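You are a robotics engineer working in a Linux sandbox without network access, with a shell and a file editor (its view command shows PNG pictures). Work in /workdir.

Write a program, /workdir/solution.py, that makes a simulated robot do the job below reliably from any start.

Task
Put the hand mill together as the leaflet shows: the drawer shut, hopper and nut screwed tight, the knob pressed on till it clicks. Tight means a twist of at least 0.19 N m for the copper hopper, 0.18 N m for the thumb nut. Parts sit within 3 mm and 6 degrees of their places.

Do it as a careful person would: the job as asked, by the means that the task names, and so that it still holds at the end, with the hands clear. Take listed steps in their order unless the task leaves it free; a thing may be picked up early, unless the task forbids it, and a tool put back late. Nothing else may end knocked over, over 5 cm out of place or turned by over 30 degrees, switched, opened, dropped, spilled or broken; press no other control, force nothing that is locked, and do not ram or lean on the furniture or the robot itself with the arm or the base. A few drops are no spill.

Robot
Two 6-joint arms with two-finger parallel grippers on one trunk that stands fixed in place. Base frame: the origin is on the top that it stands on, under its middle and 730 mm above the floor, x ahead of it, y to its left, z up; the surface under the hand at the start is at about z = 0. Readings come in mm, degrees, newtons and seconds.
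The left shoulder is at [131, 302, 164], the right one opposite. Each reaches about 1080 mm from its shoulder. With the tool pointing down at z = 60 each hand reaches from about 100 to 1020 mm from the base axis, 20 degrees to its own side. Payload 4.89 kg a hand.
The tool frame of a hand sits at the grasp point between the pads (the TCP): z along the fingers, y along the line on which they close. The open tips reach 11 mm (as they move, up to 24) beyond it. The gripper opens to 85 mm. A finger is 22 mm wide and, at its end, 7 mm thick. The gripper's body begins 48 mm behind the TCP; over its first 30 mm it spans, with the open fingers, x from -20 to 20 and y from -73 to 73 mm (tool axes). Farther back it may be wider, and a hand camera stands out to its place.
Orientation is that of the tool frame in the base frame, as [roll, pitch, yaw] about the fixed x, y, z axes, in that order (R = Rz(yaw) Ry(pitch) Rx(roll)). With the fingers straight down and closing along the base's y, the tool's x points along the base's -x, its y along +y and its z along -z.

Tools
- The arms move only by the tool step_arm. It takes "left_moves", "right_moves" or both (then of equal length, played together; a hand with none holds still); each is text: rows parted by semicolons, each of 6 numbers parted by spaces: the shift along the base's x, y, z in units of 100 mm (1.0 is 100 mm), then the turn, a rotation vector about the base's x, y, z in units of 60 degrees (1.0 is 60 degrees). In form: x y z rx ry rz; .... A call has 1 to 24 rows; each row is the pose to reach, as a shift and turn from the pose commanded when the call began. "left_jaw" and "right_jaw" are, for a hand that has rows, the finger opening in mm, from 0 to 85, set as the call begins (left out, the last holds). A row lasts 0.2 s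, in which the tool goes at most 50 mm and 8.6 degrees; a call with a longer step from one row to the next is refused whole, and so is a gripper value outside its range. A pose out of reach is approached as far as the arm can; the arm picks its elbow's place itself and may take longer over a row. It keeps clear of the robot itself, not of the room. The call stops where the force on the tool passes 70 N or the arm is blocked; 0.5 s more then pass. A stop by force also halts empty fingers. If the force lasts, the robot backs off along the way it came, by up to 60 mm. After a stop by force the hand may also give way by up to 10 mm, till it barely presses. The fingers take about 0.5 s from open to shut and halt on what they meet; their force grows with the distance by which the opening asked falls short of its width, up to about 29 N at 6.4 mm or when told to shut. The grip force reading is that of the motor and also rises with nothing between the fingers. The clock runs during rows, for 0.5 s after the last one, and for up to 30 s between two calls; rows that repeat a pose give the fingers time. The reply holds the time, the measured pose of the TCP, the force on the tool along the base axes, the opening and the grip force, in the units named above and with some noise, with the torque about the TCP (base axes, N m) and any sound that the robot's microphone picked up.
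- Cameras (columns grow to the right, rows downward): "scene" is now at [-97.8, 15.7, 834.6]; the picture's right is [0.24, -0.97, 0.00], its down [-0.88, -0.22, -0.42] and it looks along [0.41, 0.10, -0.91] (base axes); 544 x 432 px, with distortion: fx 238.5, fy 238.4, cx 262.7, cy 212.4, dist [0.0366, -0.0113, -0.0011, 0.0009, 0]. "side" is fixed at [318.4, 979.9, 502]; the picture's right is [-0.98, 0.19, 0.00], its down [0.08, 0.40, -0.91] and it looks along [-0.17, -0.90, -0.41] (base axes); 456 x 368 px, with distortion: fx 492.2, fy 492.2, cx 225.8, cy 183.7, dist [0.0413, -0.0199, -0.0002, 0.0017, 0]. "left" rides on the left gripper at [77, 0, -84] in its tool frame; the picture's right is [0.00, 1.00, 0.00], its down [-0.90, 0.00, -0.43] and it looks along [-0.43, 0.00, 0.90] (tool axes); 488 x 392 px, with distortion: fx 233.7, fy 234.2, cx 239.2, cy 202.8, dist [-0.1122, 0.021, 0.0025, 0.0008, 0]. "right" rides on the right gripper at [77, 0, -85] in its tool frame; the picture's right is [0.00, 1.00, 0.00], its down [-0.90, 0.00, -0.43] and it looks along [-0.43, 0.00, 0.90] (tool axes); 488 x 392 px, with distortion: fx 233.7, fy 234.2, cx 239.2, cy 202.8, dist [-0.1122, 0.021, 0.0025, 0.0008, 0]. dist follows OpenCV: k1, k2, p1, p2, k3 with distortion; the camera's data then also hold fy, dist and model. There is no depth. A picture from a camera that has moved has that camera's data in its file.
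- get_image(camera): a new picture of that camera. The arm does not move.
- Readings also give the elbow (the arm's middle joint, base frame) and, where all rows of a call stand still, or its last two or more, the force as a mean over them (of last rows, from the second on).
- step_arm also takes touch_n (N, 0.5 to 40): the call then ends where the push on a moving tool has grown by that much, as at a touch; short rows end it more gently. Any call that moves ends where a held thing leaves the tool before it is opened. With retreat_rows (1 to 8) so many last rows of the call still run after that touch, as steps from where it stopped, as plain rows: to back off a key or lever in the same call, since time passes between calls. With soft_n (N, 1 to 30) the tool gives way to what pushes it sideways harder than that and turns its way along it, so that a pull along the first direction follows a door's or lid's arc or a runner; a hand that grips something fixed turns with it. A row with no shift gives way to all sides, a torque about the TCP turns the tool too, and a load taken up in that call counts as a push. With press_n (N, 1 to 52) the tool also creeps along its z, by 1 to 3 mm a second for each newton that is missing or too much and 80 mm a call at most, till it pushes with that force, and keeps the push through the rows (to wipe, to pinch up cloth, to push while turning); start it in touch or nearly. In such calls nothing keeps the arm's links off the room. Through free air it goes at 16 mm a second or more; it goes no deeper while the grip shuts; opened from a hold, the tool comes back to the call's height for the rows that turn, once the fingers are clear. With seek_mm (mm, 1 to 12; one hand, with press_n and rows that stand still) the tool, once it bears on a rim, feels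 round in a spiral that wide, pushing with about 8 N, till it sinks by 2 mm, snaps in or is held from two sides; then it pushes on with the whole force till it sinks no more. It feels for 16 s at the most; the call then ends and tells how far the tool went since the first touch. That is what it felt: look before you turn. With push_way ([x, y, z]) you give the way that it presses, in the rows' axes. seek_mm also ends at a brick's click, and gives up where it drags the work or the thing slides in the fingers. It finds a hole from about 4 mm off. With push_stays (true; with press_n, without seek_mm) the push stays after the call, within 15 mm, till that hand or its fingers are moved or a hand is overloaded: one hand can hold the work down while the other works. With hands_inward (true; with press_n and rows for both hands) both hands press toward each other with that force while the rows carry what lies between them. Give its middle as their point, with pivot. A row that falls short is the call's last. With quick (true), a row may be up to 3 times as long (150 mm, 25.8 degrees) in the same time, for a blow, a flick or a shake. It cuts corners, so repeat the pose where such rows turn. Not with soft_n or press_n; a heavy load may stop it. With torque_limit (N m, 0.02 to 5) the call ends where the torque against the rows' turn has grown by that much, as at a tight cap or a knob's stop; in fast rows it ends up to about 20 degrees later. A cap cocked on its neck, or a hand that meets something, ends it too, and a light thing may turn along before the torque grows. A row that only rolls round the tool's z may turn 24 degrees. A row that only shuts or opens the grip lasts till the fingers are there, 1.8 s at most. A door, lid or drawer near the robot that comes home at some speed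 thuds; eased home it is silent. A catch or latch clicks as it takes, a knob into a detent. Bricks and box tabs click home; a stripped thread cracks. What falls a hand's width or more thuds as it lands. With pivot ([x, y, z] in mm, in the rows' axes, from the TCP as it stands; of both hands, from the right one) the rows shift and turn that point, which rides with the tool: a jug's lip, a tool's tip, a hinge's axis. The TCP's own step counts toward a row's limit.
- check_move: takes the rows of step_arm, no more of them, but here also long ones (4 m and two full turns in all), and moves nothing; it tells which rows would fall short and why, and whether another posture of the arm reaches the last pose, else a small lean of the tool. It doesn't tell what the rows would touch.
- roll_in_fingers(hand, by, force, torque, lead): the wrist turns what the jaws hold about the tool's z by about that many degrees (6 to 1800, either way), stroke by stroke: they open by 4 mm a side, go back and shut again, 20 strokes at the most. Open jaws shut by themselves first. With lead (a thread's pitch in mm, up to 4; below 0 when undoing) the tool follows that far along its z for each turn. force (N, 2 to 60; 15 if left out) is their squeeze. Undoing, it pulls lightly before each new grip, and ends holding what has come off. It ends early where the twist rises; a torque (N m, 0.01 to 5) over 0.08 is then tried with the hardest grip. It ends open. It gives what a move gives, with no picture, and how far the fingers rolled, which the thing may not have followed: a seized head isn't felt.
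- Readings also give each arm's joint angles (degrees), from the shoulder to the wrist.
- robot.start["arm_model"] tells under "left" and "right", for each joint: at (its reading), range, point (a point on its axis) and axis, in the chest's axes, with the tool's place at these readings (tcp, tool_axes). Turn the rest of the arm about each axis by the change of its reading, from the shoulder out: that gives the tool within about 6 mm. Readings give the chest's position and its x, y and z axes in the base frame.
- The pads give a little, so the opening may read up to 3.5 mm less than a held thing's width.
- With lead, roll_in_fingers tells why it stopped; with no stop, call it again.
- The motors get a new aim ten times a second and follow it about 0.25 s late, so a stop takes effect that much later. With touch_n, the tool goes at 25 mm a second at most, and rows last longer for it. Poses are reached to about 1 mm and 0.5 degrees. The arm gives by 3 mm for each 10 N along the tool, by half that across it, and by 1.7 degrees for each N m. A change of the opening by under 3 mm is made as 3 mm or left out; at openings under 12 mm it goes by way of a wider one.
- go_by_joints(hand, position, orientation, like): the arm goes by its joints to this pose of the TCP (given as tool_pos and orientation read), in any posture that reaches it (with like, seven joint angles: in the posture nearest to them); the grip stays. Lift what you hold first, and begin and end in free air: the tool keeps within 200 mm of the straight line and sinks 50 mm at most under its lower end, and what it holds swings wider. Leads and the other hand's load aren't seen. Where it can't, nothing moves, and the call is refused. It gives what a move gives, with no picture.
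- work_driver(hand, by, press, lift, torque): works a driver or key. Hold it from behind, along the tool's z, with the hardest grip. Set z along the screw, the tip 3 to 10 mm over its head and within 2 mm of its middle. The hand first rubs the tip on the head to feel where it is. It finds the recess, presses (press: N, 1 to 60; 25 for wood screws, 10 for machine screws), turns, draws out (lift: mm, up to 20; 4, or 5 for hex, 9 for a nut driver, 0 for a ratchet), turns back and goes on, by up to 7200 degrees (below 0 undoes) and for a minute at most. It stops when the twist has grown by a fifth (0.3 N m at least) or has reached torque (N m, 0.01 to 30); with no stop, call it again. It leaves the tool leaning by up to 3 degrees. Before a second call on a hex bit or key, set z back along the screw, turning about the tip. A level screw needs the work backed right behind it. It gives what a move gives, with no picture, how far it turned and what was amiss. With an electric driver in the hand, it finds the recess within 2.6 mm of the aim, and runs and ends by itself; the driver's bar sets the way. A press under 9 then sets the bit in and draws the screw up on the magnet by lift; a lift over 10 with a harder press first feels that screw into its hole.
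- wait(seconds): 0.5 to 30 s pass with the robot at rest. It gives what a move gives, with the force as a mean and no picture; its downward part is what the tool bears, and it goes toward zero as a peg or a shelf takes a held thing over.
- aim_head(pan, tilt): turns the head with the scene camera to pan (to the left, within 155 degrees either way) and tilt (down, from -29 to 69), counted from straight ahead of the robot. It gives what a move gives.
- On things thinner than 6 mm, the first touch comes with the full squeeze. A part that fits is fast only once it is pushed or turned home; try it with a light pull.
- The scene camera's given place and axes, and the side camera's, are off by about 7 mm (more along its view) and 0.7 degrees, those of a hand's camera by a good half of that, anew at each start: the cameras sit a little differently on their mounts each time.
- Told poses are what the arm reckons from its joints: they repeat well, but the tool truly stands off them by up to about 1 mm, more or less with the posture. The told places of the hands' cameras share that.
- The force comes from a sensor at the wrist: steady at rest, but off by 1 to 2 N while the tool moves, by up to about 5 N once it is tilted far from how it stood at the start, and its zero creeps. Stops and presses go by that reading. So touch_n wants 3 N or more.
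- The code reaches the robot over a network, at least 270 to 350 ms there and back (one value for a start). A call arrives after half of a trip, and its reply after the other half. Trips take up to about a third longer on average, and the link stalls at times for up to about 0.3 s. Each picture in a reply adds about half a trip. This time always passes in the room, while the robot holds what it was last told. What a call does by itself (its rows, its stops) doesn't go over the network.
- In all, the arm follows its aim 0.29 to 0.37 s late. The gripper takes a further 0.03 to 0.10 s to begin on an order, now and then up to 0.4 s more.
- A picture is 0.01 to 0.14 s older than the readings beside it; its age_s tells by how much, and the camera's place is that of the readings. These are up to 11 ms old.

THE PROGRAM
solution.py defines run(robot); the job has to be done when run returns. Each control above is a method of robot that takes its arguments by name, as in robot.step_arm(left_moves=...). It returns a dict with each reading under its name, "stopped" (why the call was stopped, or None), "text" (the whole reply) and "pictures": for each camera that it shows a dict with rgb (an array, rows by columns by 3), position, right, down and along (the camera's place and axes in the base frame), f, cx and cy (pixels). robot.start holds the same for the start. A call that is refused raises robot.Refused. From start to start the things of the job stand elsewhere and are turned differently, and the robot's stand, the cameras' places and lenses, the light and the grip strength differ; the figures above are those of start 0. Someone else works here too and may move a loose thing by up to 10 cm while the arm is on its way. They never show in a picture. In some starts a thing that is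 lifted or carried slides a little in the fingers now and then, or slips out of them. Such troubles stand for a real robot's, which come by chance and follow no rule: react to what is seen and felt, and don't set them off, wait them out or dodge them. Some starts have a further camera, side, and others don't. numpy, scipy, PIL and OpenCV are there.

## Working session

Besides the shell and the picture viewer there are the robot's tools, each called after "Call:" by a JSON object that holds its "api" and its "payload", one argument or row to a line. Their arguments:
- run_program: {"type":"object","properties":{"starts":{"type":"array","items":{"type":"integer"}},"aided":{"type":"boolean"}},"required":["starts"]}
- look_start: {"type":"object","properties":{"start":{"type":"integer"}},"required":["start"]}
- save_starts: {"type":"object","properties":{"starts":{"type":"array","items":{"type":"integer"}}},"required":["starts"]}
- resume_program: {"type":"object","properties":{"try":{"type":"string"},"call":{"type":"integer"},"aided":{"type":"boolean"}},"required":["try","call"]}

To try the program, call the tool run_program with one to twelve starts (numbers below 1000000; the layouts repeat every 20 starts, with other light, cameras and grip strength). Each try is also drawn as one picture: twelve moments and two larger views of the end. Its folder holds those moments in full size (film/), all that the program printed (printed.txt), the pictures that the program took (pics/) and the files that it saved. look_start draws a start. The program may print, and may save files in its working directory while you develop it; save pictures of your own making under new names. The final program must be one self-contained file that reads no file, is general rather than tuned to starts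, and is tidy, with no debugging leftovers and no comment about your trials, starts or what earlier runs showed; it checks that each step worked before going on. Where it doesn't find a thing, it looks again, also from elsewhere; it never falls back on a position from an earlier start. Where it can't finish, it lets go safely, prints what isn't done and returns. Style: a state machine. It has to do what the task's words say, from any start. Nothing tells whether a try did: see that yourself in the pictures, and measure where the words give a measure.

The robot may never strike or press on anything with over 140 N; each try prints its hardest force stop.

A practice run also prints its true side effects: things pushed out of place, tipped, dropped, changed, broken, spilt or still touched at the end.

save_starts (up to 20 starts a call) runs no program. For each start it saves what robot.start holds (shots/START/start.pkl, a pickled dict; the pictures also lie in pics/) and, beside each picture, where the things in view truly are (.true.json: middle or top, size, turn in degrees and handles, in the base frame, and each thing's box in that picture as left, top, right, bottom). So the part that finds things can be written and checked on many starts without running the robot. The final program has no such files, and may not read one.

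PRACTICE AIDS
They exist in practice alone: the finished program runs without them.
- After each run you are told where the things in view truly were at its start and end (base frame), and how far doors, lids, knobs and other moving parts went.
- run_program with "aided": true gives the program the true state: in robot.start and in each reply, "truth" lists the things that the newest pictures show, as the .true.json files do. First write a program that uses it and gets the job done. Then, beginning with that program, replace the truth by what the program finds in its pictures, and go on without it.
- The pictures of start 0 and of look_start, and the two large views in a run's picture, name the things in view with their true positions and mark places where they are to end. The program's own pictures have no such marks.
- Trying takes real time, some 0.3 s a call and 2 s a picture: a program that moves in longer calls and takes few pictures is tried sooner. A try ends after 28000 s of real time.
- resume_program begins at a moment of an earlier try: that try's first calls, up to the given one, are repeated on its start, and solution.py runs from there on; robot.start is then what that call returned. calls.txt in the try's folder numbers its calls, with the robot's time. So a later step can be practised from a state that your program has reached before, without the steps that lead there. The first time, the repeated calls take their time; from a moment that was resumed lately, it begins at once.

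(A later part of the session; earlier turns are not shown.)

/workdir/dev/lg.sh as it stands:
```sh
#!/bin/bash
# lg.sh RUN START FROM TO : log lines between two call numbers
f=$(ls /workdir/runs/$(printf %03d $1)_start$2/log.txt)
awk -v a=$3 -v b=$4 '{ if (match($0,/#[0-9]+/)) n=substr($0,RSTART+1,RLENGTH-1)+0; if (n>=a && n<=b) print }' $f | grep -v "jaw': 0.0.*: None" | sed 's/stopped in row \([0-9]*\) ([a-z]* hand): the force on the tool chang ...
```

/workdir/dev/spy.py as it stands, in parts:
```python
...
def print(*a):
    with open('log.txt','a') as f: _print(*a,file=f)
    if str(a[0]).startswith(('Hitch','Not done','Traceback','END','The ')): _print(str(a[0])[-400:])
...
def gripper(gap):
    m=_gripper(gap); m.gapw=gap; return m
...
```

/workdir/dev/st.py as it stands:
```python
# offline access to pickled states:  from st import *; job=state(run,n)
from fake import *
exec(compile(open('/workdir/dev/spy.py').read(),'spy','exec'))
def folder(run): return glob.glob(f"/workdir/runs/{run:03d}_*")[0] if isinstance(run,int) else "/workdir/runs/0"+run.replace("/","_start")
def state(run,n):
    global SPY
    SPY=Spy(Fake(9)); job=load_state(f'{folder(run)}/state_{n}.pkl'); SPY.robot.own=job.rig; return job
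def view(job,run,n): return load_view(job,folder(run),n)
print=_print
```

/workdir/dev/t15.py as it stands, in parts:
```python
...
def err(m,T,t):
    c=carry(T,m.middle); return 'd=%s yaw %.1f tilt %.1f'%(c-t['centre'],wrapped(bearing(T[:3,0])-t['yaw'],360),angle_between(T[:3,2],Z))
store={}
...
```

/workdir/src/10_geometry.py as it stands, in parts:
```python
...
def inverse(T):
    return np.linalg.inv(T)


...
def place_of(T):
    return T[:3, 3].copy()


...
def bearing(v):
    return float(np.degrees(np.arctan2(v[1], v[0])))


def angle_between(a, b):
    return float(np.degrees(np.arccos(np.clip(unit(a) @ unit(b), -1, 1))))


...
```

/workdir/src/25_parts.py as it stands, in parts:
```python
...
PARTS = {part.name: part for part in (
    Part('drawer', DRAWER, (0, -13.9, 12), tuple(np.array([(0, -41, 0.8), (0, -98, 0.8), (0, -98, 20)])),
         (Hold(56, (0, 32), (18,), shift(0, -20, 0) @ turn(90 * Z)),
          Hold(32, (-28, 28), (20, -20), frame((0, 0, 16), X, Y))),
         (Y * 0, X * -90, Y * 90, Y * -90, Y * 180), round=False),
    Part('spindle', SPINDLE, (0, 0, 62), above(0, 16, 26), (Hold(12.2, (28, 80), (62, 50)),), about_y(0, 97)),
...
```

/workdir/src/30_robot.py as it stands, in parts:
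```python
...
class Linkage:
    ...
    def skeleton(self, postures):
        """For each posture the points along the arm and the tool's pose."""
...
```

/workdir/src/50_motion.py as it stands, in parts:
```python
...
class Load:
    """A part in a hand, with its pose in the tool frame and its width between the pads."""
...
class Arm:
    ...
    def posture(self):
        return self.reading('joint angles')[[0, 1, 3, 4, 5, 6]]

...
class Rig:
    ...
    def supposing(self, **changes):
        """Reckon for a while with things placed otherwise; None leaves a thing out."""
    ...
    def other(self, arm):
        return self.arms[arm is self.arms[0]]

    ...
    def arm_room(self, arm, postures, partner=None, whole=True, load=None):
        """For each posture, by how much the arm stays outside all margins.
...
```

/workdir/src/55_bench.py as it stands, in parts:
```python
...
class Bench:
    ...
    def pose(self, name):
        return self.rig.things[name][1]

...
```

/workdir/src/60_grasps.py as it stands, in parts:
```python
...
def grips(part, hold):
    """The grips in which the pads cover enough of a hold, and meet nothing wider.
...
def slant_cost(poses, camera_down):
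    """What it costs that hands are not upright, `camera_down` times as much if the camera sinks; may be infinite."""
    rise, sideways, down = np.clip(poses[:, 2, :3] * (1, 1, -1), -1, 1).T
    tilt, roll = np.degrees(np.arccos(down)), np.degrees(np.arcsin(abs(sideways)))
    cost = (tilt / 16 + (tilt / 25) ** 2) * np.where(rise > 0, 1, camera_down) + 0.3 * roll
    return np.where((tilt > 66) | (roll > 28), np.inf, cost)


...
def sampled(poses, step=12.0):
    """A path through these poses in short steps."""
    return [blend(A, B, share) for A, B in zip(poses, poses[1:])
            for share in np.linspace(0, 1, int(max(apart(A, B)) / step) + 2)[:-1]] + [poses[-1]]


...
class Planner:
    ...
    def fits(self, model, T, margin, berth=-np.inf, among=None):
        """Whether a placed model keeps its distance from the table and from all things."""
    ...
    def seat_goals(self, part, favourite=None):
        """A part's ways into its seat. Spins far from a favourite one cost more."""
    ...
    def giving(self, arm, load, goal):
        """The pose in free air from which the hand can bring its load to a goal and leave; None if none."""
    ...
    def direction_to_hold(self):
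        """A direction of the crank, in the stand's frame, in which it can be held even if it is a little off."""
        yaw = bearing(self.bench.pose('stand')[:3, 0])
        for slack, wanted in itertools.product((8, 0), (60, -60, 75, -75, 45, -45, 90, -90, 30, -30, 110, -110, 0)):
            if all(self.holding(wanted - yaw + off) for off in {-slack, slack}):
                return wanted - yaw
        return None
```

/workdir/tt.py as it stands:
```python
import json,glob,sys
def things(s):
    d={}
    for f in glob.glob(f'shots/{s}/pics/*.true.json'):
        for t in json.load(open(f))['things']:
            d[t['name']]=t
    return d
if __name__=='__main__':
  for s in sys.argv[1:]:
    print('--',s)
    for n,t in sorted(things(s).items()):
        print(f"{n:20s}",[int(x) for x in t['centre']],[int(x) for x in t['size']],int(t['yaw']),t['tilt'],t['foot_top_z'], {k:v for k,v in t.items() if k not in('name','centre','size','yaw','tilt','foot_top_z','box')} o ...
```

```bash
cd /workdir; cat dev/spy.py; cat go; cat dev/build.py
```

```text
# ---- development wrapper (not part of the final program) ----
import pickle as _pk, time as _tm, traceback as _tb, os as _os
NAMES={'drawer':'spice drawer','spindle':'cone spindle','ring':'grinding ring','hopper':'copper hopper','lid':'hopper lid','collar':'setting collar','crank':'mill crank','nut':'thumb nut','knob':'crank knob','brush':'mill brush','stand':'hand mill stand'}
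_G=globals()
_print=print
def print(*a):
    with open('log.txt','a') as f: _print(*a,file=f)
    if str(a[0]).startswith(('Hitch','Not done','Traceback','END','The ')): _print(str(a[0])[-400:])
class Spy:
    def __init__(s,robot):
        s.robot,s.Refused,s.start=robot,robot.Refused,robot.start; s.n=0; s.t=0; s.truth={}; s.views=0; s.saved=set(); s.take(robot.start); s.dir=_os.getcwd()
    def take(s,o):
        s.t=o.get('time_s',s.t)
        for t in o.get('truth') or []: s.truth[t['name']]=dict(t,n=s.n)
    def __getattr__(s,name):
        f=getattr(s.robot,name)
        def g(**k):
            s.n+=1; o=f(**k); s.take(o)
            extra=[l for l in o['text'].splitlines() if l.startswith('heard') or 'left the tool' in l or 'reach' in l]
            if name=='roll_in_fingers' or 'seek_mm' in k: extra=[l for l in o['text'].splitlines() if not l.startswith(('left_','right_','time','chest','head'))]
            for h in ('left','right'):
                if k.get(h+'_jaw')==0: extra.append('gap %s grip %s'%(o[h+'_finger_gap'],o[h+'_grip_force']))
            if o['stopped'] or extra:
                h=k.get('hand') or ('left' if 'left_moves' in k else 'right')
                print(f"      #{s.n} {name} {h} {({a:b for a,b in k.items() if 'moves' not in a and a!='hand'})} at {o[h+'_tool_pos']} F {o[h+'_force']}: {str(o['stopped'])[:70]} | {' / '.join(extra)[:300]}")
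            return o
        return g
SPY=None
def _r(v,d=1): return np.round(np.array(v,float),d).tolist()
def terr(name,T,model=None):
    t=SPY and SPY.truth.get(NAMES.get(name))
    if not t: return ''
    model=model or (STAND if name=='stand' else PARTS[name].model)
    s=f" err {_r(carry(T,model.middle)-t['centre'])} tilt {angle_between(T[:3,2],Z):.0f}/{t.get('tilt',0)}"
    if name in('stand','drawer','crank'): s+=f" yaw {wrapped(bearing(T[:3,0])-t['yaw']):.1f}"
    return s+(f" (old {SPY.n-t['n']})" if SPY.n!=t['n'] else '')
class _P(_pk.Pickler):
    def persistent_id(s,o):
        if o is SPY: return ('r',)
        if isinstance(o,Part): return ('p',o.name)
        if isinstance(o,State): return ('s',o.name)
        if isinstance(o,View):
            if o.key not in SPY.saved and o.key[0]==SPY.dir:
                SPY.saved.add(o.key); _P(open(f'view_{o.key[1]}.pkl','wb')).dump((o.picture,o.arm,o.screens))
            return ('v',o.key)
        if isinstance(o,Model) and hasattr(o,'gapw'): return ('h',o.gapw)
        if isinstance(o,(type,Model)):
            for k,v in _G.items():
                if v is o: return ('g',k)
class _U(_pk.Unpickler):
    def persistent_load(s,p):
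        if p[0]=='r': return SPY
        if p[0]=='p': return PARTS[p[1]]
        if p[0]=='s': return State[p[1]]
        if p[0]=='h': return gripper(p[1])
        if p[0]=='g': return _G[p[1]]
        if p[1] not in _VIEWS:
            picture,arm,screens=_U(open(f'{p[1][0]}/view_{p[1][1]}.pkl','rb')).load()
            v=_VIEWS[p[1]]=View(picture,screens[0 if arm=='left' else 2][1],None,screens); v.key,v.arm,v.picture=p[1],arm,picture
        return _VIEWS[p[1]]
_VIEWS={}
def load_state(path):
    job=_U(open(path,'rb')).load()
    for a,f in zip(job.rig.arms,Rig(SPY).arms): a.linkage.margins=f.linkage.margins
    job.rig.things.update({k:v for k,v in Rig(SPY).things.items() if 'foot' in k})
    job.rig.__dict__.setdefault('last_seen',{}); job.__dict__.setdefault('hitches',0)
    for v in _VIEWS.values(): v.mount=job.rig.arms[v.arm=='right'].mount
    return job
def load_view(job,folder,n):
    v=_U(open('/dev/null','rb')).persistent_load(('v',(folder,n))); v.mount=job.rig.arms[v.arm=='right'].mount; return v
_gripper=gripper
def gripper(gap):
    m=_gripper(gap); m.gapw=gap; return m
def wrap(cls,name,after=None,before=None):
    f=getattr(cls,name)
    def g(s,*a,**k):
        if before: before(s,*a,**k)
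        r=f(s,*a,**k)
        if after: after(r,s,*a,**k)
        return r
    setattr(cls,name,g)
def _looked(v,arm):
    p=arm.rig.reply['pictures'][arm.name]; v.picture={k:p[k] for k in p}; v.arm=arm.name; v.key=(SPY.dir,SPY.n); _P(open('/dev/null','wb')).dump(v)
_judged=judged; LAST=[]
def judged(model,T,views,*a,**k):
    r=_judged(model,T,views,*a,**k); LAST.append(r.score); return r
def sc():
    s=' sc '+' '.join('%.2f'%v for v in LAST[-3:]); LAST.clear(); return s
def _lean(T): return round(angle_between(T[:3,2],-Z)*(1 if T[2,0]>0 else -1))
def install():
    wrap(Arm,'look',_looked)
    wrap(Bench,'note',lambda r,s,part,T,views=(),seated=False: print(f"    #{SPY.n} note {part.name} {_r(carry(T,part.model.middle))}{' seated off %.1f'%s.off_seat(part)[0] if seated else ''}{terr(part.name,T) if views else ''}{sc() if views else ''}"))
    wrap(Bench,'refit',lambda r,s,part,v: print(f"    #{SPY.n} refit {part.name} {r}{terr(part.name,s.pose(part.name)) if r else ''}{sc()}"))
    wrap(Bench,'refit_load',lambda r,s,arm,v: print(f"    #{SPY.n} load {arm.load.part.name} moved {_r(apart(arm.load.hold,s._h,arm.load.part.model.middle))}{terr(arm.load.part.name,arm.pose@arm.load.hold)}{sc()}"),lambda s,arm,v: setattr(s,'_h',arm.load.hold))
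    wrap(Bench,'refit_load',None,lambda s,arm,v: _P(open(f'load_{SPY.n}.pkl','wb')).dump((arm.load,arm.pose,arm.gap,SPY.truth.get(NAMES[arm.load.part.name]))))
    wrap(Bench,'refit_mill',lambda r,s,arm,v: print(f"    #{SPY.n} mill {arm.name} {r} {_r(place_of(s.pose('stand'))[:2])} {bearing(s.pose('stand')[:3,0]):.1f}{terr('stand',s.pose('stand'))}{sc()}"))
    wrap(Bench,'calibrate',lambda r,s,arm,v: print(f"    #{SPY.n} calib {arm.name} {_r(place_of(arm.mount))} {_r(turn_vector(arm.mount))}{terr('stand',s.pose('stand'))}{sc()}"))
    wrap(Bench,'find_board_and_stand',lambda r,s: print(f"    #{SPY.n} board {_r(place_of(s.pose('board')))}{terr('stand',s.pose('stand'))}",_r(LAST,2)))
    wrap(Bench,'find_leaflets',lambda r,s,v: print(f"    leaflets",[k for k in s.rig.things if 'leaf' in k],_r(LAST[-6:],2)))
    wrap(Bench,'sight_in_mill',lambda r,s,part,v: r or print(f"    #{SPY.n} NOT in mill {part.name}{sc()}"))
    wrap(Search,'find',lambda r,s,parts: print('    search',{p.name:round(float(x.score),2) for p,x in r.items()}))
    wrap(Planner,'next_move',lambda r,s,*a: print('    plan',r and (r.load.part.name,r.arm.name,'lean',_lean(r.pose),'open',r.opening,'aside' if r.aside else '')))
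    wrap(Hands,'bring',lambda r,s,arm,g: print('    bring spin',r.spin,'lean',_lean(arm.pose),'gap',arm.gap))
    wrap(Hands,'feel',lambda r,s,*a,**k: print(f'    #{SPY.n} feel short {r:.1f}'))
    wrap(Hands,'take',lambda r,s,t: print(f'    #{SPY.n} take {r} gap {t.arm.gap}'))
    for st in State:
        if st not in (State.END,):
            def before(s,st=st):
                if st is State.CHOOSE: _P(open(f'state_{SPY.n}.pkl','wb')).dump(s)
                else: print(f"[{st.name} {s.steps[0][1] if s.steps else ''}] #{SPY.n} t {SPY.t:.0f} cpu {_tm.process_time():.0f}")
                if STOP(s): raise SystemExit
            wrap(Job,st.name.lower(),None,before)
RESUME=None
STOP=lambda job: False
def run(robot):
    global SPY
    SPY=Spy(robot); install()
    if RESUME:
        job=load_state(RESUME); job.rig.readings.update(robot.start); SPY.n=int(RESUME.split('_')[-1][:-4]); job.tries=0
    else: job=Job(SPY)
    try: job.run()
    except SystemExit: pass
    except Exception: print(_tb.format_exc()); _P(open(f'state_crash.pkl','wb')).dump(job)
    print(f'END #{SPY.n} t {SPY.t:.0f} cpu {_tm.process_time():.0f}')
#!/bin/bash
# go [RUN/START N [stop-expr]] : build with the spy, optionally resuming a saved state
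cd /workdir; : > /tmp/res.py
if [ -n "$1" ] && [ "$1" != - ]; then echo "RESUME='/workdir/runs/0${1/\//_start}/state_$2.pkl'" > /tmp/res.py; cat /tmp/res.py; fi
if [ -n "$3" ]; then echo "STOP=lambda job: $3" >> /tmp/res.py; fi
python3 dev/build.py dev/spy.py /tmp/res.py $EXTRA
# build.py [extra files]: src/*.py (+ extras) -> solution.py
import glob,sys
parts=[open(f).read().strip('\n') for f in sorted(glob.glob('/workdir/src/*.py'))+sys.argv[1:]]
open('/workdir/solution.py','w').write('\n\n\n'.join(parts)+'\n')
```

```bash
cd /workdir; dev/lg.sh 47 37 255 335 190; cd dev; export OMP_NUM_THREADS=1 OPENBLAS_NUM_THREADS=1
cat > t48.py <<'E'
from why import *
job=state('47/37',296); rig,b,pl=job.rig,job.bench,job.planner
print('stand',place_of(b.pose('stand')),bearing(b.pose('stand')[:3,0]),'board',place_of(b.pose('board')))
for n,(m,T) in rig.things.items(): print(n,np.round(place_of(T),1),'tilt %.1f'%angle_between(T[:3,2],Z), n in b.seated)
for a in rig.arms: put(a,a.home)
part=PARTS['crank']; fav=pl.direction_to_hold(); print('fav',fav)
pl.near={'crank'}
goals=pl.seat_goals(part,fav)
for arm in rig.arms:
    C=collections.Counter()
    for grip in grips(part,part.holds[0])[::5]:
        load=Load(part,inverse(grip.pose),grip.width)
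        for g in goals[::3]:
            if not np.isfinite(slant_cost((g.path[0]@grip.pose)[None],2)[0]): continue
            stroke=sampled([T@grip.pose for T in g.path])
            with rig.supposing(crank=None):
                why_=None
                for T in stroke:
                    q=arm.linkage.posture(T)
                    if q is None: why_='noik'; break
                    bad=[n for n in rig.things if not pl.fits(gripper(22),T,1.2,2.5,among=[n])]
                    if bad: why_='hand:'+bad[0]; break
                    if rig.arm_room(arm,q,rig.other(arm).waiting,False)[0]<0: why_='room'; break
                if not why_: why_='ok' if pl.giving(arm,load,g) is not None else 'giving'
            C[why_]+=1
    print(arm.name,dict(C))
E
python3 t48.py
```

```text
      #256 step_arm left {'touch_n': 4} at [390.0, -15.4, 162.2] F [0.5, 0.9, 0.8]: touch r18| 
    #256 feel short 0.1
    #256 note lid [389.9, -15.3, 142.9] seated off 0.1
[CHECK lid] #258 t 621 cpu 41
    #259 mill left True [389.4, -14.9] -7.2 err [-0.5, 0.2, -0.3] tilt 0/0 yaw -0.2 sc 0.76
    #259 note lid [389.5, -15.0, 143.0] seated off 0.2 err [-0.5, -0.0, 0.0] tilt 0/0 sc 0.52 0.51 0.51
Done: put the lid in
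[TAKE collar] #259 t 621 cpu 41
    plan ('collar', 'right', 'lean', 0, 'open', 53.8, '')
    #262 refit collar True err [0.1, -0.3, -0.1] tilt 0/0 sc 0.76
    #268 take True gap 31.3
[SET collar] #268 t 641 cpu 42
    #274 load collar moved [0.3, 0.0] err [0.8, 0.0, -1.2] tilt 0/0 sc 0.70 0.68 0.70
    #274 mill right True [389.5, -15.7] -7.4 err [-0.4, -0.6, -0.3] tilt 0/0 yaw -0.4 sc 0.71
    bring spin 45.0 lean 0 gap 31.3
      #286 step_arm right {'touch_n': 4} at [390.0, -15.6, 181.4] F [1.4, 0.5, 0.1]: touch r3| 
    #286 feel short 2.8
    #286 note collar [389.8, -15.7, 161.7] seated off 2.8
[CHECK collar] #288 t 673 cpu 42
    #289 mill right True [389.7, -15.5] -7.3 err [-0.2, -0.4, -0.3] tilt 0/0 yaw -0.3 sc 0.70
    #289 note collar [389.6, -15.6, 161.6] seated off 2.7 err [-0.4, -0.6, 2.6] tilt 0/0 sc 0.55 0.48 0.56
Done: put the collar in
[TAKE crank] #289 t 673 cpu 42
    plan ('crank', 'left', 'lean', 0, 'open', 44, 'aside')
    #296 note crank [295.2, 250.2, 22.5] err [0.2, -0.8, -0.5] tilt 0/0 yaw 0.2 sc 0.39 0.66 0.66
[TAKE crank] #296 t 701 cpu 57
    plan ('crank', 'left', 'lean', 0, 'open', 44, 'aside')
    #299 refit crank True err [0.3, -0.7, -0.5] tilt 0/0 yaw 0.2 sc 0.78
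    #303 take True gap 22.0
[SET crank] #303 t 734 cpu 66
    #309 load crank moved [0.3, 0.3] err [0.1, -0.3, -0.1] tilt 1/0 yaw -0.1 sc 0.75 0.75 0.75
    bring spin None lean 0 gap 22.0
      #311 step_arm left {'touch_n': 4} at [333.5, 249.7, 37.5] F [0.7, 0.2, 0.4]: touch r7| 
    #311 feel short 0.1
    #311 note crank [295.4, 249.7, 22.8]
[TAKE crank] #313 t 752 cpu 66
    plan ('crank', 'left', 'lean', 0, 'open', 27.2, 'aside')
    #315 refit crank True err [0.2, -0.4, -0.2] tilt 0/0 yaw -0.1 sc 0.69
    #321 take True gap 5.9
[SET crank] #321 t 775 cpu 73
    #327 load crank moved [0.1, 0.1] err [0.3, 0.2, -0.5] tilt 0/0 yaw -0.1 sc 0.67 0.55 0.65
    bring spin None lean 0 gap 5.9
      #329 step_arm left {'touch_n': 4} at [275.6, 215.4, 46.9] F [0.9, 0.3, 0.6]: touch r7| 
    #329 feel short -0.1
    #329 note crank [295.8, 250.0, 22.4]
[TAKE crank] #331 t 792 cpu 73
    plan ('crank', 'left', 'lean', 0, 'open', 44, 'aside')
    #333 refit crank True err [-0.6, -0.0, -0.6] tilt 0/0 yaw 0.2 sc 0.66
stand [389.74 -15.55  12.  ] -7.2882111195596835 board [345.16 -11.94  -0.  ]
pole [0. 0. 0.] tilt 0.0 False
left foot [ 60.  419.9   0. ] tilt 0.0 False
right foot [  60.  -420.1    0. ] tilt 0.0 False
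board [345.2 -11.9  -0. ] tilt 0.0 False
stand [389.7 -15.5  12. ] tilt 0.0 False
leaflet -1 [ 509.5 -224.8   -0. ] tilt 0.0 False
leaflet 1 [529.1 219.6  -0. ] tilt 0.0 False
brush [ 275.5 -278.3   12. ] tilt 0.0 False
knob [ 263.1 -233.4   12. ] tilt 0.0 False
nut [ 461.3 -248.3   12. ] tilt 0.0 False
drawer [388.  -30.3  24. ] tilt 0.0 True
spindle [389.7 -15.5  74.2] tilt 0.3 True
ring [389.8 -15.5  80.4] tilt 0.2 True
hopper [389.9 -15.6  81.2] tilt 0.1 True
lid [389.8 -15.7 134.2] tilt 0.2 True
collar [389.7 -15.6 156.7] tilt 0.2 True
crank [295.3 212.3  12.1] tilt 0.0 False
fav 67.28821111955969
left {'hand:collar': 402, 'noik': 33, 'hand:lid': 29}
right {'hand:collar': 428, 'noik': 4, 'hand:lid': 32}
```

```bash
cd /workdir; grep -n "Hitch\|^The " runs/047_start*/log.txt | cut -c1-200; grep -h "plan ('crank'" runs/047_start*/log.txt | sort | uniq -c
```

```text
runs/047_start13/log.txt:100:The probe 2 0.1:-0.280
runs/047_start13/log.txt:176:Hitch: the nut could not be lifted: out of reach
runs/047_start13/log.txt:210:The probe 1 1.0:-0.010 1.0:-0.010 2.5:-0.010 2.5:0.000 3.4:-0.180 4.0:-0.250
runs/047_start14/log.txt:65:Hitch: the spindle slipped out of the fingers
runs/047_start14/log.txt:133:The probe 2 0.0:-0.260
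runs/047_start14/log.txt:182:Hitch: the crank slipped out of the fingers
runs/047_start14/log.txt:186:Hitch: the right arm was stopped on its way: stopped in row 3 (right hand): the held thing left the tool; the commanded pose is now the measured one
runs/047_start14/log.txt:251:The probe 1 1.1:-0.010 1.1:-0.010 2.1:-0.010 2.8:-0.180 3.0:-0.200 4.3:-0.330
runs/047_start14/log.txt:276:Hitch: the fingers did not close on the knob
runs/047_start16/log.txt:122:The probe 2 0.6:-0.260
runs/047_start16/log.txt:205:The probe 1 1.0:0.000 1.0:0.010 2.2:-0.170 2.4:-0.230
runs/047_start17/log.txt:122:The probe 2 0.1:-0.270
runs/047_start17/log.txt:208:The probe 1 0.4:0.010 1.5:-0.010 1.9:-0.010 2.9:-0.020 3.4:-0.020 4.1:-0.190 4.6:-0.270
runs/047_start18/log.txt:97:The probe 2 -0.0:-0.270
runs/047_start18/log.txt:211:The probe 1 0.5:-0.010 1.5:-0.030 2.0:-0.020 3.0:-0.020 3.4:-0.090 4.0:-0.230
runs/047_start31/log.txt:97:The probe 2 -0.0:-0.280
runs/047_start31/log.txt:180:The probe 1 0.5:-0.010 1.5:0.000 2.0:0.010 2.9:-0.050 3.1:-0.180 4.2:-0.260
runs/047_start33/log.txt:100:The probe 2 -0.0:-0.280
runs/047_start33/log.txt:175:Hitch: the nut could not be lifted: out of reach
runs/047_start33/log.txt:208:The probe 1 0.4:-0.010 1.4:-0.010 1.9:0.000 2.6:-0.200 3.2:-0.240
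runs/047_start34/log.txt:117:The probe 2 0.1:-0.230
runs/047_start34/log.txt:145:Hitch: the right hand met something: stopped in row 7 (right hand): the arm was blocked (upper arm on something outside); the commanded pose is now the measured one
runs/047_start34/log.txt:240:The probe 1 0.4:-0.030 1.1:-0.170 2.3:-0.210 2.8:-0.230
runs/047_start36/log.txt:113:The probe 2 0.0:-0.300
runs/047_start36/log.txt:202:The probe 1 0.5:-0.010 1.5:-0.020 1.9:-0.070 2.5:-0.230
runs/047_start37/log.txt:34:Hitch: the crank slipped out of the fingers
runs/047_start37/log.txt:129:The probe 2 -0.0:-0.250
runs/047_start37/log.txt:234:Hitch: the crank slipped out of the fingers
runs/047_start37/log.txt:258:Hitch: the crank slipped out of the fingers
runs/047_start37/log.txt:270:Hitch: the crank slipped out of the fingers
runs/047_start38/log.txt:97:The probe 2 0.1:-0.280
runs/047_start38/log.txt:224:The probe 1 0.6:-0.020 1.6:0.000 2.1:-0.010 2.6:-0.020 3.3:-0.150 3.9:-0.230
runs/047_start39/log.txt:84:Hitch: the hopper slipped out of the fingers
runs/047_start39/log.txt:99:Hitch: the left hand met something: stopped in row 18 (left hand): the force on the tool changed by as much as was asked; the commanded pose now lies on the row's line, as 
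runs/047_start39/log.txt:132:The probe 2 0.1:-0.240
runs/047_start39/log.txt:195:Hitch: the nut slipped out of the fingers
runs/047_start39/log.txt:214:Hitch: the nut slipped out of the fingers
runs/047_start39/log.txt:247:The probe 1 0.5:-0.010 1.5:-0.010 2.0:0.010 3.0:-0.020 3.4:-0.010 3.9:-0.120 4.4:-0.260
runs/047_start39/log.txt:293:Hitch: the knob is not to be seen in the mill
runs/047_start39/log.txt:304:Hitch: the knob is not to be seen in the mill
      1     plan ('crank', 'left', 'lean', -1, 'open', 35.8, 'aside')
      1     plan ('crank', 'left', 'lean', -10, 'open', 44, '')
      1     plan ('crank', 'left', 'lean', -10, 'open', 44, 'aside')
      2     plan ('crank', 'left', 'lean', 0, 'open', 27.2, 'aside')
     13     plan ('crank', 'left', 'lean', 0, 'open', 44, 'aside')
      3     plan ('crank', 'left', 'lean', 10, 'open', 44, '')
      2     plan ('crank', 'right', 'lean', 0, 'open', 27.2, 'aside')
      3     plan ('crank', 'right', 'lean', 0, 'open', 44, 'aside')
      2     plan ('crank', 'right', 'lean', 10, 'open', 30, '')
      6     plan ('crank', 'right', 'lean', 10, 'open', 44, '')
```

```bash
cd /workdir; sed -n 136,165p runs/047_start34/log.txt | cut -c1-260; echo ------; sed -n 168,190p runs/047_start13/log.txt | cut -c1-220; echo -----; sed -n 174,200p runs/047_start14/log.txt | cut -c1-220;  sed -n 268,290p runs/047_start14/log.txt | cut -c1-220
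```

```text
    #250 note lid [265.2, -50.6, 142.9] seated off 0.1 err [0.2, -0.6, -0.1] tilt 0/0 sc 0.50 0.50 0.50
Done: put the lid in
[TAKE collar] #250 t 624 cpu 66
    plan ('collar', 'right', 'lean', -18, 'open', 53.8, '')
    #258 note collar [267.9, -365.5, 14.2] err [-0.1, -0.5, 0.2] tilt 42/41 sc 0.73 0.73 0.73
[TAKE collar] #258 t 643 cpu 68
    plan ('collar', 'right', 'lean', -15, 'open', 53.8, '')
    #260 refit collar True err [-0.2, -0.5, -0.3] tilt 42/41 sc 0.84
      #261 step_arm right {'touch_n': 6} at [274.2, -382.6, 69.7] F [-1.1, 0.0, 0.3]: stopped in row 7 (right hand): the arm was blocked (upper arm on somet | 
Hitch: the right hand met something: stopped in row 7 (right hand): the arm was blocked (upper arm on something outside); the commanded pose is now the measured one
[RECOVER collar] #261 t 650 cpu 68
[FIND collar] #261 t 650 cpu 68
    search {'collar': 0.52}
    #269 note collar [267.7, -365.8, 14.2] err [-0.3, -0.8, 0.2] tilt 43/41 sc 0.61
[TAKE collar] #269 t 670 cpu 69
    plan ('collar', 'right', 'lean', -12, 'open', 53.8, '')
    #276 note collar [267.7, -365.6, 14.1] err [-0.3, -0.6, 0.1] tilt 42/41 sc 0.74 0.75 0.75
[TAKE collar] #276 t 690 cpu 70
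    plan ('collar', 'right', 'lean', -16, 'open', 53.8, '')
    #278 refit collar True err [-0.3, -0.6, -0.4] tilt 42/41 sc 0.80
      #281 step_arm right {'right_jaw': 0.0} at [270.1, -374.4, 32.4] F [-0.8, -0.2, 0.5]: None | gap 31.9 grip 27.5
    #282 take True gap 31.9
[SET collar] #282 t 703 cpu 71
    #288 load collar moved [0.1, 0.0] err [-0.7, 0.4, -0.4] tilt 0/2 sc 0.53 0.53 0.55
    #288 mill right True [265.1, -50.2] -90.3 err [0.1, -0.2, -0.2] tilt 0/0 yaw -0.3 sc 0.75
    bring spin 105.0 lean 30 gap 31.9
      #299 step_arm right {'touch_n': 4} at [271.8, -48.4, 178.4] F [-1.0, 0.2, -0.3]: stopped in row 4 (right hand): the force on the tool changed by as muc | 
    #299 feel short -0.5
    #299 note collar [265.6, -50.1, 158.4] seated off 0.8
[CHECK collar] #301 t 734 cpu 71
------
    #304 note nut [155.8, -371.9, 8.2] err [-0.2, 0.1, -0.8] tilt 0/0 sc 0.67 0.73 0.78
[TAKE nut] #304 t 718 cpu 60
    plan ('nut', 'left', 'lean', 50, 'open', 48, '')
    #306 refit nut True err [-0.2, -0.0, -0.8] tilt 0/0 sc 0.63
      #311 step_arm left {'left_jaw': 0.0} at [166.6, -370.6, 25.8] F [-1.9, -0.3, -0.9]: None | gap 26.0 grip 43.6
      #312 step_arm left {} at [166.2, -370.5, 37.4] F [-1.5, -0.4, -1.3]: None | left hand out of reach, approached as far as the arm can: row 2 (row 2: the arm would meet the robot's body; short by 7.0 mm and 0.0 degre
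    #312 note nut [155.2, -372.3, 19.9]
      #314 step_arm left {} at [166.3, -370.4, 37.4] F [-1.1, -0.2, -0.9]: stopped in row 1 (left hand): the arm was blocked (arm near the robot' | 
Hitch: the nut could not be lifted: out of reach
[RECOVER nut] #314 t 736 cpu 61
      #315 step_arm left {} at [166.3, -370.5, 37.4] F [-1.5, -0.2, -0.6]: stopped in row 1 (left hand): the arm was blocked (arm near the robot' | 
[FIND nut] #315 t 737 cpu 61
    search {'nut': 0.63}
    #321 note nut [152.4, -377.1, 8.1] err [-0.6, -0.1, -0.9] tilt 0/0 sc 0.63 0.65
[TAKE nut] #321 t 754 cpu 61
    plan ('nut', 'left', 'lean', -40, 'open', 48, '')
    #326 note nut [152.1, -377.5, 8.2] err [-0.9, -0.5, -0.8] tilt 0/0 sc 0.62 0.74 0.75
[TAKE nut] #326 t 771 cpu 63
    plan ('nut', 'left', 'lean', 50, 'open', 48, '')
    #328 refit nut True err [-0.8, -0.4, -0.9] tilt 0/0 sc 0.57
      #333 step_arm left {'left_jaw': 0.0} at [163.1, -374.5, 26.1] F [-1.8, 0.0, 1.7]: None | gap 26.0 grip 44.1
    #334 take True gap 26.0
[SET nut] #334 t 787 cpu 63
-----
    plan ('crank', 'right', 'lean', 0, 'open', 27.2, 'aside')
    #313 refit crank True err [-0.0, -0.2, -0.5] tilt 0/0 yaw 0.0 sc 0.64
      #318 step_arm right {'right_jaw': 0.0} at [398.1, -236.9, 35.3] F [1.4, -0.3, 0.3]: None | gap 5.9 grip 35.0
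    #319 take True gap 5.9
[SET crank] #319 t 834 cpu 81
    #325 load crank moved [0.4, 0.5] err [1.0, 0.8, 0.7] tilt 1/0 yaw -0.0 sc 0.69 0.69 0.61
    bring spin None lean 0 gap 5.9
      #326 step_arm right {'touch_n': 4} at [308.7, 135.6, 57.1] F [0.2, 0.1, 2.1]: stopped in row 9 (right hand): the held thing left the tool; the comma | stopped in row 9 (right hand): the held thing left the tool; th
Hitch: the crank slipped out of the fingers
[RECOVER crank] #326 t 847 cpu 81
[FIND crank] #326 t 847 cpu 81
      #327 step_arm right {} at [361.0, 99.2, 97.6] F [0.9, -0.1, -0.3]: stopped in row 3 (right hand): the held thing left the tool; the comma | stopped in row 3 (right hand): the held thing left the tool; the commanded
Hitch: the right arm was stopped on its way: stopped in row 3 (right hand): the held thing left the tool; the commanded pose is now the measured one
[RECOVER crank] #330 t 853 cpu 81
[FIND crank] #330 t 853 cpu 81
    search {'crank': 0.68}
    #337 note crank [289.5, 170.9, 22.5] err [-0.5, -0.1, -0.5] tilt 0/0 yaw 0.3 sc 0.68 0.43 0.41
[TAKE crank] #337 t 873 cpu 83
    plan ('crank', 'left', 'lean', -10, 'open', 44, '')
    #340 refit crank True err [-0.6, -0.1, -0.5] tilt 0/0 yaw 0.3 sc 0.76
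      #345 step_arm left {'left_jaw': 0.0} at [271.1, 201.4, 39.5] F [-0.6, -0.3, 0.0]: None | gap 21.8 grip 37.1
    #346 take True gap 21.8
[SET crank] #346 t 895 cpu 84
    #352 load crank moved [0.1, 0.2] err [-0.1, -0.7, 0.8] tilt 0/0 yaw -0.2 sc 0.74 0.73 0.33
    #352 mill left True [264.5, -49.8] -90.1 err [-0.5, 0.2, -0.2] tilt 0/0 yaw -0.1 sc 0.70
    bring spin 150.2150662519619 lean -10 gap 21.8
      #363 step_arm left {'touch_n': 4} at [266.1, -47.2, 199.6] F [-0.8, -1.3, 0.7]: stopped in row 13 (left hand): the force on the tool changed by as muc | 
[AIM crank] #496 t 1346 cpu 97
    #497 mill right True [265.2, -50.0] -90.1 err [0.2, 0.1, -0.2] tilt 0/0 yaw -0.1 sc 0.68
    #497 note crank [265.0, -87.9, 173.8] seated off 0.0 err [1.0, 1.1, -0.2] tilt 0/0 yaw -0.3 sc 0.33 0.37 0.37
Done: turn the crank to its place
[TAKE knob] #497 t 1346 cpu 98
    plan ('knob', 'right', 'lean', 0, 'open', 50, '')
    #499 refit knob True err [0.9, -0.0, -0.4] tilt 0/0 sc 0.79
      #504 step_arm right {'right_jaw': 0.0} at [380.3, -309.5, 45.3] F [1.1, 0.3, 0.1]: None | gap 0.0 grip 30.1
Hitch: the fingers did not close on the knob
[RECOVER knob] #505 t 1363 cpu 99
    #512 mill right True [265.3, -49.8] -90.1 err [0.3, 0.2, -0.2] tilt 0/0 yaw -0.1 sc 0.73
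    #512 note crank [265.0, -88.0, 173.8] seated off 0.2 err [1.0, 1.0, -0.2] tilt 0/0 yaw -0.4 sc 0.54 0.52 0.52
[FIND knob] #512 t 1380 cpu 101
    search {'knob': 0.8}
    #519 note knob [307.9, -253.3, 27.6] err [0.9, -0.3, -0.4] tilt 0/0 sc 0.81 0.80
[TAKE knob] #519 t 1401 cpu 102
    plan ('knob', 'right', 'lean', 0, 'open', 50, '')
    #521 refit knob True err [1.2, 0.0, -0.4] tilt 0/0 sc 0.81
      #526 step_arm right {'right_jaw': 0.0} at [309.0, -253.6, 45.4] F [0.2, 0.1, 0.5]: None | gap 27.3 grip 37.6
    #527 take True gap 27.3
[SET knob] #527 t 1418 cpu 102
    #533 load knob moved [0.2, 0.0] err [0.3, 0.9, -0.0] tilt 0/1 sc 0.33 0.31 0.30
    #533 mill right True [265.4, -49.5] -90.0 err [0.4, 0.6, -0.2] tilt 0/0 yaw -0.0 sc 0.73
```

```bash
cd /workdir; sed -n 78,112p runs/047_start39/log.txt | cut -c1-240; echo ------; sed -n 278,325p runs/047_start39/log.txt | cut -c1-200
```

```text
Done: put the ring in
[TAKE hopper] #147 t 339 cpu 32
    plan ('hopper', 'left', 'lean', 0, 'open', 80, '')
    #149 refit hopper True err [-0.1, -0.3, -0.3] tilt 0/0 sc 0.69
      #154 step_arm left {'left_jaw': 0.0} at [458.4, 145.7, 71.3] F [1.1, -0.1, -0.4]: None | gap 57.6 grip 33.5
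      #155 step_arm left {} at [457.7, 145.6, 129.6] F [1.3, 0.3, -0.3]: stopped in row 6 (left hand): the held thing left the tool; the comman | stopped in row 6 (left hand): the held thing left the tool; the commanded pose is now the meas
Hitch: the hopper slipped out of the fingers
[RECOVER hopper] #155 t 358 cpu 33
[FIND hopper] #155 t 358 cpu 33
    search {'hopper': 0.6}
    #161 note hopper [459.6, 161.0, 41.7] err [0.6, 0.0, -0.3] tilt 0/0 sc 0.60 0.60
[TAKE hopper] #161 t 372 cpu 34
    plan ('hopper', 'left', 'lean', 0, 'open', 80, '')
    #164 refit hopper True err [0.5, 0.0, -0.3] tilt 0/0 sc 0.70
      #169 step_arm left {'left_jaw': 0.0} at [459.0, 161.6, 71.0] F [0.9, -0.2, -0.5]: None | gap 57.6 grip 33.6
    #170 take True gap 57.6
[SET hopper] #170 t 392 cpu 35
    #176 load hopper moved [0.2, 0.0] err [0.1, -0.1, -0.1] tilt 0/1 sc 0.60 0.39 0.39
    #176 mill left True [395.3, -11.9] -176.5 err [-0.6, 0.1, -0.2] tilt 0/0 yaw 0.5 sc 0.80
    bring spin 150.0 lean 0 gap 57.6
      #180 step_arm left {'touch_n': 6} at [395.2, -11.7, 151.4] F [1.9, -0.5, -2.5]: stopped in row 18 (left hand): the force on the tool changed by as muc | 
Hitch: the left hand met something: stopped in row 18 (left hand): the force on the tool changed by as much as was asked; the commanded pose now lies on the row's line, as far along as the tool got
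[RECOVER hopper] #182 t 416 cpu 35
    #188 load hopper moved [5.8, 0.4] err [0.3, 0.2, -0.3] tilt 1/0 sc 0.70 0.70 0.70
    #194 load hopper moved [0.0, 0.0] err [-0.1, -0.6, 0.4] tilt 0/0 sc 0.66 0.66 0.34
    bring spin None lean 0 gap 56.8
      #196 step_arm left {'touch_n': 4} at [330.3, 201.2, 77.3] F [0.7, 0.3, 0.4]: stopped in row 6 (left hand): the force on the tool changed by as much | 
    #196 feel short 0.5
    #196 note hopper [330.7, 201.1, 42.2]
[FIND hopper] #198 t 443 cpu 36
    search {'hopper': 0.72}
    #204 note hopper [330.4, 200.7, 41.7] err [0.4, -0.3, -0.3] tilt 0/0 sc 0.73 0.72
[TAKE hopper] #204 t 458 cpu 37
    plan ('hopper', 'left', 'lean', 0, 'open', 80, '')
    #207 refit hopper True err [0.5, -0.2, -0.3] tilt 0/0 sc 0.61
------
    #519 feel short 9.8
      #524 step_arm right {'touch_n': 4} at [318.4, -16.3, 216.5] F [-0.8, 0.1, 0.0]: stopped in row 5 (right hand): the force on the tool changed by as muc | 
    #524 feel short 10.6
      #529 step_arm right {'touch_n': 4} at [317.3, -14.7, 206.7] F [-0.8, 0.5, 0.4]: stopped in row 13 (right hand): the force on the tool changed by as mu | 
    #529 feel short 0.8
    #529 note knob [317.2, -14.8, 188.9] seated off 1.5
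[CHECK knob] #531 t 1345 cpu 64
    #532 mill right True [395.0, -12.2] -177.0 err [0.2, -0.2, -0.2] tilt 0/0 yaw 0.0 sc 0.72
    #532 NOT in mill knob sc 0.10 0.08 0.11
    #538 mill right True [394.8, -12.2] -177.0 err [-0.0, -0.2, -0.2] tilt 0/0 yaw 0.0 sc 0.74
    #538 note knob [317.7, -15.4, 188.9] seated off 1.3 err [-0.3, -0.4, -1.1] tilt 1/0 sc 0.41 0.41 0.41
Done: put the knob in
[PRESS knob] #538 t 1361 cpu 64
    #540 mill right True [394.2, -12.2] -177.1 err [-0.6, -0.2, -0.2] tilt 0/0 yaw -0.1 sc 0.73
    #540 NOT in mill knob sc 0.13 0.13 0.13
Hitch: the knob is not to be seen in the mill
[RECOVER knob] #540 t 1364 cpu 65
    #541 mill right True [394.3, -12.1] -177.1 err [-0.5, -0.2, -0.2] tilt 0/0 yaw -0.1 sc 0.74
    #541 note crank [356.4, -13.5, 173.8] seated off 0.2 err [-1.6, -0.5, -0.2] tilt 1/0 yaw -0.1 sc 0.36 0.36 0.36
    #542 mill right True [394.3, -12.1] -177.1 err [-0.5, -0.2, -0.2] tilt 0/0 yaw -0.1 sc 0.74
    #542 NOT in mill knob sc 0.12 0.14 0.11
    #549 mill right True [395.1, -12.1] -177.0 err [0.3, -0.1, -0.2] tilt 0/0 yaw -0.0 sc 0.74
    #549 note knob [317.9, -15.1, 189.0] seated off 1.1 err [-0.1, -0.1, -1.0] tilt 1/0 sc 0.44 0.42 0.43
[PRESS knob] #549 t 1384 cpu 66
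    #551 mill right True [395.1, -12.1] -177.1 err [0.3, -0.1, -0.2] tilt 0/0 yaw -0.1 sc 0.72
    #551 NOT in mill knob sc 0.12 0.12 0.12
Hitch: the knob is not to be seen in the mill
[RECOVER knob] #551 t 1389 cpu 67
    #552 mill right True [395.1, -12.0] -177.1 err [0.3, -0.1, -0.2] tilt 0/0 yaw -0.1 sc 0.73
    #552 note crank [357.2, -12.9, 173.8] seated off 0.2 err [-0.8, 0.1, -0.2] tilt 1/0 yaw -0.8 sc 0.29 0.27 0.27
    #553 mill right True [395.1, -12.0] -177.1 err [0.3, -0.1, -0.2] tilt 0/0 yaw -0.1 sc 0.73
    #553 NOT in mill knob sc 0.14 0.14 0.14
    #559 mill right True [395.3, -12.1] -177.0 err [0.5, -0.2, -0.2] tilt 0/0 yaw -0.0 sc 0.75
    #559 note knob [318.2, -14.9, 189.0] seated off 1.5 err [0.2, 0.1, -1.0] tilt 1/0 sc 0.45 0.45 0.45
[PRESS knob] #559 t 1407 cpu 68
    #561 mill right True [394.3, -12.4] -177.2 err [-0.4, -0.4, -0.2] tilt 0/0 yaw -0.2 sc 0.71
    #561 note knob [317.3, -14.4, 189.0] seated off 1.2 err [-0.7, 0.6, -1.0] tilt 1/0 sc 0.56 0.58 0.58
      #562 step_arm right {'right_jaw': 0.0} at [318.5, -14.8, 302.2] F [0.2, 0.6, -0.8]: None | gap 0.0 grip 27.9
      #567 step_arm right {'touch_n': 4} at [317.4, -14.5, 228.4] F [-0.7, 0.2, 1.0]: stopped in row 6 (right hand): the force on the tool changed by as muc | 
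    #567 feel short 0.1
      #569 step_arm right {'press_n': 20} at [317.4, -14.0, 226.4] F [-8.3, 0.0, 18.4]: None | heard: snap
    #572 mill right True [395.1, -12.4] -176.9 err [0.2, -0.4, -0.2] tilt 0/0 yaw 0.1 sc 0.73
    #572 note knob [317.7, -14.9, 188.9] seated off 1.0 err [-0.3, 0.1, -0.1] tilt 1/0 sc 0.59 0.60 0.60
Done: press the knob on till it clicks
[TAKE brush] #572 t 1432 cpu 69
    plan ('brush', 'right', 'lean', 30, 'open', 35.8, '')
    #574 refit brush True err [0.2, -0.1, -1.6] tilt 0/0 sc 0.68
      #579 step_arm right {'right_jaw': 0.0} at [302.4, -268.9, 68.2] F [-0.7, 0.5, 0.1]: None | gap 13.9 grip 33.4
```

```bash
cd /workdir; grep -n "^ *26[0-2]\b" runs/047_start34/calls.txt | cut -c1-400; ls runs/047_start34/film; cd dev; export OMP_NUM_THREADS=1 OPENBLAS_NUM_THREADS=1
cat > t49.py <<'E'
from why import *
for n in (258,261,282):
    try: job=state('47/34',n)
    except Exception as e: print(n,e); continue
    rig=job.rig; a=rig.arms[1]
    pts,_=a.linkage.skeleton(a.posture)
    print(n,a.posture,rig.readings['right_elbow'],np.round(place_of(a.pose)),'\n',np.round(pts[0]),rig.bounds, rig.arm_room(a,a.posture))
E
python3 t49.py; ls ../runs/047_start34/state*
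```

```text
260:260 647.3 s get_image
261:261 650.0 s step_arm
262:262 655.2 s step_arm
00_0s.png
01_35s.png
02_76s.png
03_154s.png
04_223s.png
05_318s.png
06_447s.png
07_668s.png
08_920s.png
09_1117s.png
10_1308s.png
11_1512s.png
258 [ -21.4  -47.3  149.6  100.1   85.6 -116.8] [-228.0, -300.1, 452.0] [ 266. -337.  124.] 
 [[  60. -420.   20.]
 [  60. -420.  104.]
 [  60. -420.  164.]
 [ 110. -292.  164.]
 [-180. -178.  452.]
 [-228. -300.  452.]
 [ 128. -439.  369.]
 [ 175. -321.  369.]
 [ 268. -358.  365.]
 [ 267. -349.  265.]] [[-1000.    -686.81     0.  ]
 [  615.78   643.19  1100.  ]] [3.64]
261 [ -36.4  -32.8  152.5  106.    84.5 -115.1] [-121.0, -278.0, 520.9] [ 274. -383.   70.] 
 [[  60. -420.   20.]
 [  60. -420.  104.]
 [  60. -420.  164.]
 [ 142. -309.  164.]
 [ -43. -172.  521.]
 [-121. -278.  521.]
 [ 153. -480.  327.]
 [ 228. -378.  327.]
 [ 306. -435.  303.]
 [ 293. -414.  206.]] [[-1000.    -686.81     0.  ]
 [  615.78   643.19  1100.  ]] [8.15]
282 [Errno 2] No such file or directory: '/workdir/runs/047_start34/state_282.pkl'
../runs/047_start34/state_0.pkl
../runs/047_start34/state_100.pkl
../runs/047_start34/state_117.pkl
../runs/047_start34/state_124.pkl
../runs/047_start34/state_150.pkl
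../runs/047_start34/state_177.pkl
../runs/047_start34/state_205.pkl
../runs/047_start34/state_221.pkl
../runs/047_start34/state_250.pkl
../runs/047_start34/state_258.pkl
../runs/047_start34/state_261.pkl
../runs/047_start34/state_269.pkl
../runs/047_start34/state_276.pkl
../runs/047_start34/state_302.pkl
../runs/047_start34/state_320.pkl
../runs/047_start34/state_361.pkl
../runs/047_start34/state_368.pkl
../runs/047_start34/state_386.pkl
../runs/047_start34/state_392.pkl
../runs/047_start34/state_417.pkl
../runs/047_start34/state_44.pkl
../runs/047_start34/state_448.pkl
../runs/047_start34/state_464.pkl
../runs/047_start34/state_480.pkl
../runs/047_start34/state_481.pkl
../runs/047_start34/state_512.pkl
../runs/047_start34/state_524.pkl
../runs/047_start34/state_526.pkl
../runs/047_start34/state_534.pkl
../runs/047_start34/state_542.pkl
../runs/047_start34/state_560.pkl
../runs/047_start34/state_568.pkl
../runs/047_start34/state_598.pkl
../runs/047_start34/state_604.pkl
../runs/047_start34/state_77.pkl
../runs/047_start34/state_90.pkl
```

```bash
cd /workdir; python3 tt.py 14 | cut -c1-160; cat runs/047_start34/printed.txt | tail -30 | cut -c1-250; ls runs/047_start34/pics | sed -n 1,200p | tr '\n' ' '
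```

```text
-- 14
blue board           [250, -50, 6] [620, 260, 12] -90 0 [0.0, 12.0] 
cone spindle         [44, -67, 10] [32, 32, 110] 88 97 [-16.0, 35.0] 
copper hopper        [316, 103, 42] [58, 58, 60] -180 0 [12.0, 72.0] 
crank knob           [379, -310, 28] [28, 28, 32] 37 0 [12.0, 44.0] 
grinding ring        [326, 186, 24] [45, 45, 24] -45 0 [12.0, 36.0] 
hand mill leaflet    [522, -296, 133] [420, 193, 265] -92 0 [0.0, 265.0] 
hand mill stand      [250, -50, 50] [160, 170, 76] -90 0 [12.0, 88.0] 
hopper lid           [262, -264, 21] [58, 58, 18] -4 0 [12.0, 30.0] 
lunch jar leaflet    [527, 170, 133] [420, 193, 265] -90 0 [0.0, 265.0] 
mill brush           [190, -318, 51] [19, 19, 77] -90 0 [12.0, 89.0] 
mill crank           [397, -197, 11] [98, 22, 21] -88 0 [0.0, 21.0] 
setting collar       [268, -365, 14] [32, 32, 10] -167 44 [-3.0, 32.0] 
spice drawer         [200, 123, 30] [62, 116, 35] 126 0 [12.0, 47.0] 
thumb nut            [111, -180, 15] [26, 26, 17] 29 42 [-3.0, 33.0] 
The probe
Hitch: the right hand met something: stopped in row 7 (right hand): the arm was blocked (upper arm on something outside); the commanded pose is now the measured one
The probe
END #607 t 1512 cpu 114
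000_left.json 000_left.png 000_right.json 000_right.png 000_scene.json 000_scene.png 000_side.json 000_side.png 004_left.json 004_left.png 005_right.json 005_right.png 009_left.json 009_left.png 012_left.json 012_left.png 015_left.json 015_left.png 018_left.json 018_left.png 020_left.json 020_left.png 023_left.json 023_left.png 025_left.json 025_left.png 028_left.json 028_left.png 032_left.json 032_left.png 036_right.json 036_right.png 039_right.json 039_right.png 042_right.json 042_right.png 044_right.json 044_right.png 047_right.json 047_right.png 049_right.json 049_right.png 052_right.json 052_right.png 054_right.json 054_right.png 058_right.json 058_right.png 063_left.json 063_left.png 080_left.json 080_left.png 098_left.json 098_left.png 102_right.json 102_right.png 113_right.json 113_right.png 118_right.json 118_right.png 122_right.json 122_right.png 126_right.json 126_right.png 130_right.json 130_right.png 141_right.json 141_right.png 149_left.json 149_left.png 151_left.json 151_left.png 154_left.json 154_left.png 156_left.json 156_left.png 167_left.json 167_left.png 182_left.json 182_left.png 184_left.json 184_left.png 196_left.json 196_left.png 211_left.json 211_left.png 213_left.json 213_left.png 226_left.json 226_left.png 241_left.json 241_left.png 244_right.json 244_right.png 260_right.json 260_right.png 262_right.json 262_right.png 275_right.json 275_right.png 290_right.json 290_right.png 294_right.json 294_right.png 296_right.json 296_right.png 299_right.json 299_right.png 301_right.json 301_right.png 305_right.json 305_right.png 307_right.json 307_right.png 311_right.json 311_right.png 314_right.json 314_right.png 316_right.json 316_right.png 318_right.json 318_right.png 320_right.json 320_right.png 331_right.json 331_right.png 345_right.json 345_right.png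 348_right.json 348_right.png 360_right.json 360_right.png 367_left.json 367_left.png 381_left.json 381_left.png 407_left.json 407_left.png 410_right.json 410_right.png 412_right.json 412_right.png 415_right.json 415_right.png 417_right.json 417_right.png 429_right.json 429_right.png 435_right.json 435_right.png 437_right.json 437_right.png 440_right.json 440_right.png 442_right.json 442_right.png 454_right.json 454_right.png 465_right.json 465_right.png 469_left.json 469_left.png 477_right.json 477_right.png 499_left.json 499_left.png 500_left.json 500_left.png 504_right.json 504_right.png 517_right.json 517_right.png 520_right.json 520_right.png 533_right.json 533_right.png 536_right.json 536_right.png 548_right.json 548_right.png 558_right.json 558_right.png 561_right.json 561_right.png 563_right.json 563_right.png 565_right.json 565_right.png 567_right.json 567_right.png 578_right.json 578_right.png 580_right.json 580_right.png 583_right.json 583_right.png 585_right.json 585_right.png 588_right.json 588_right.png 
```

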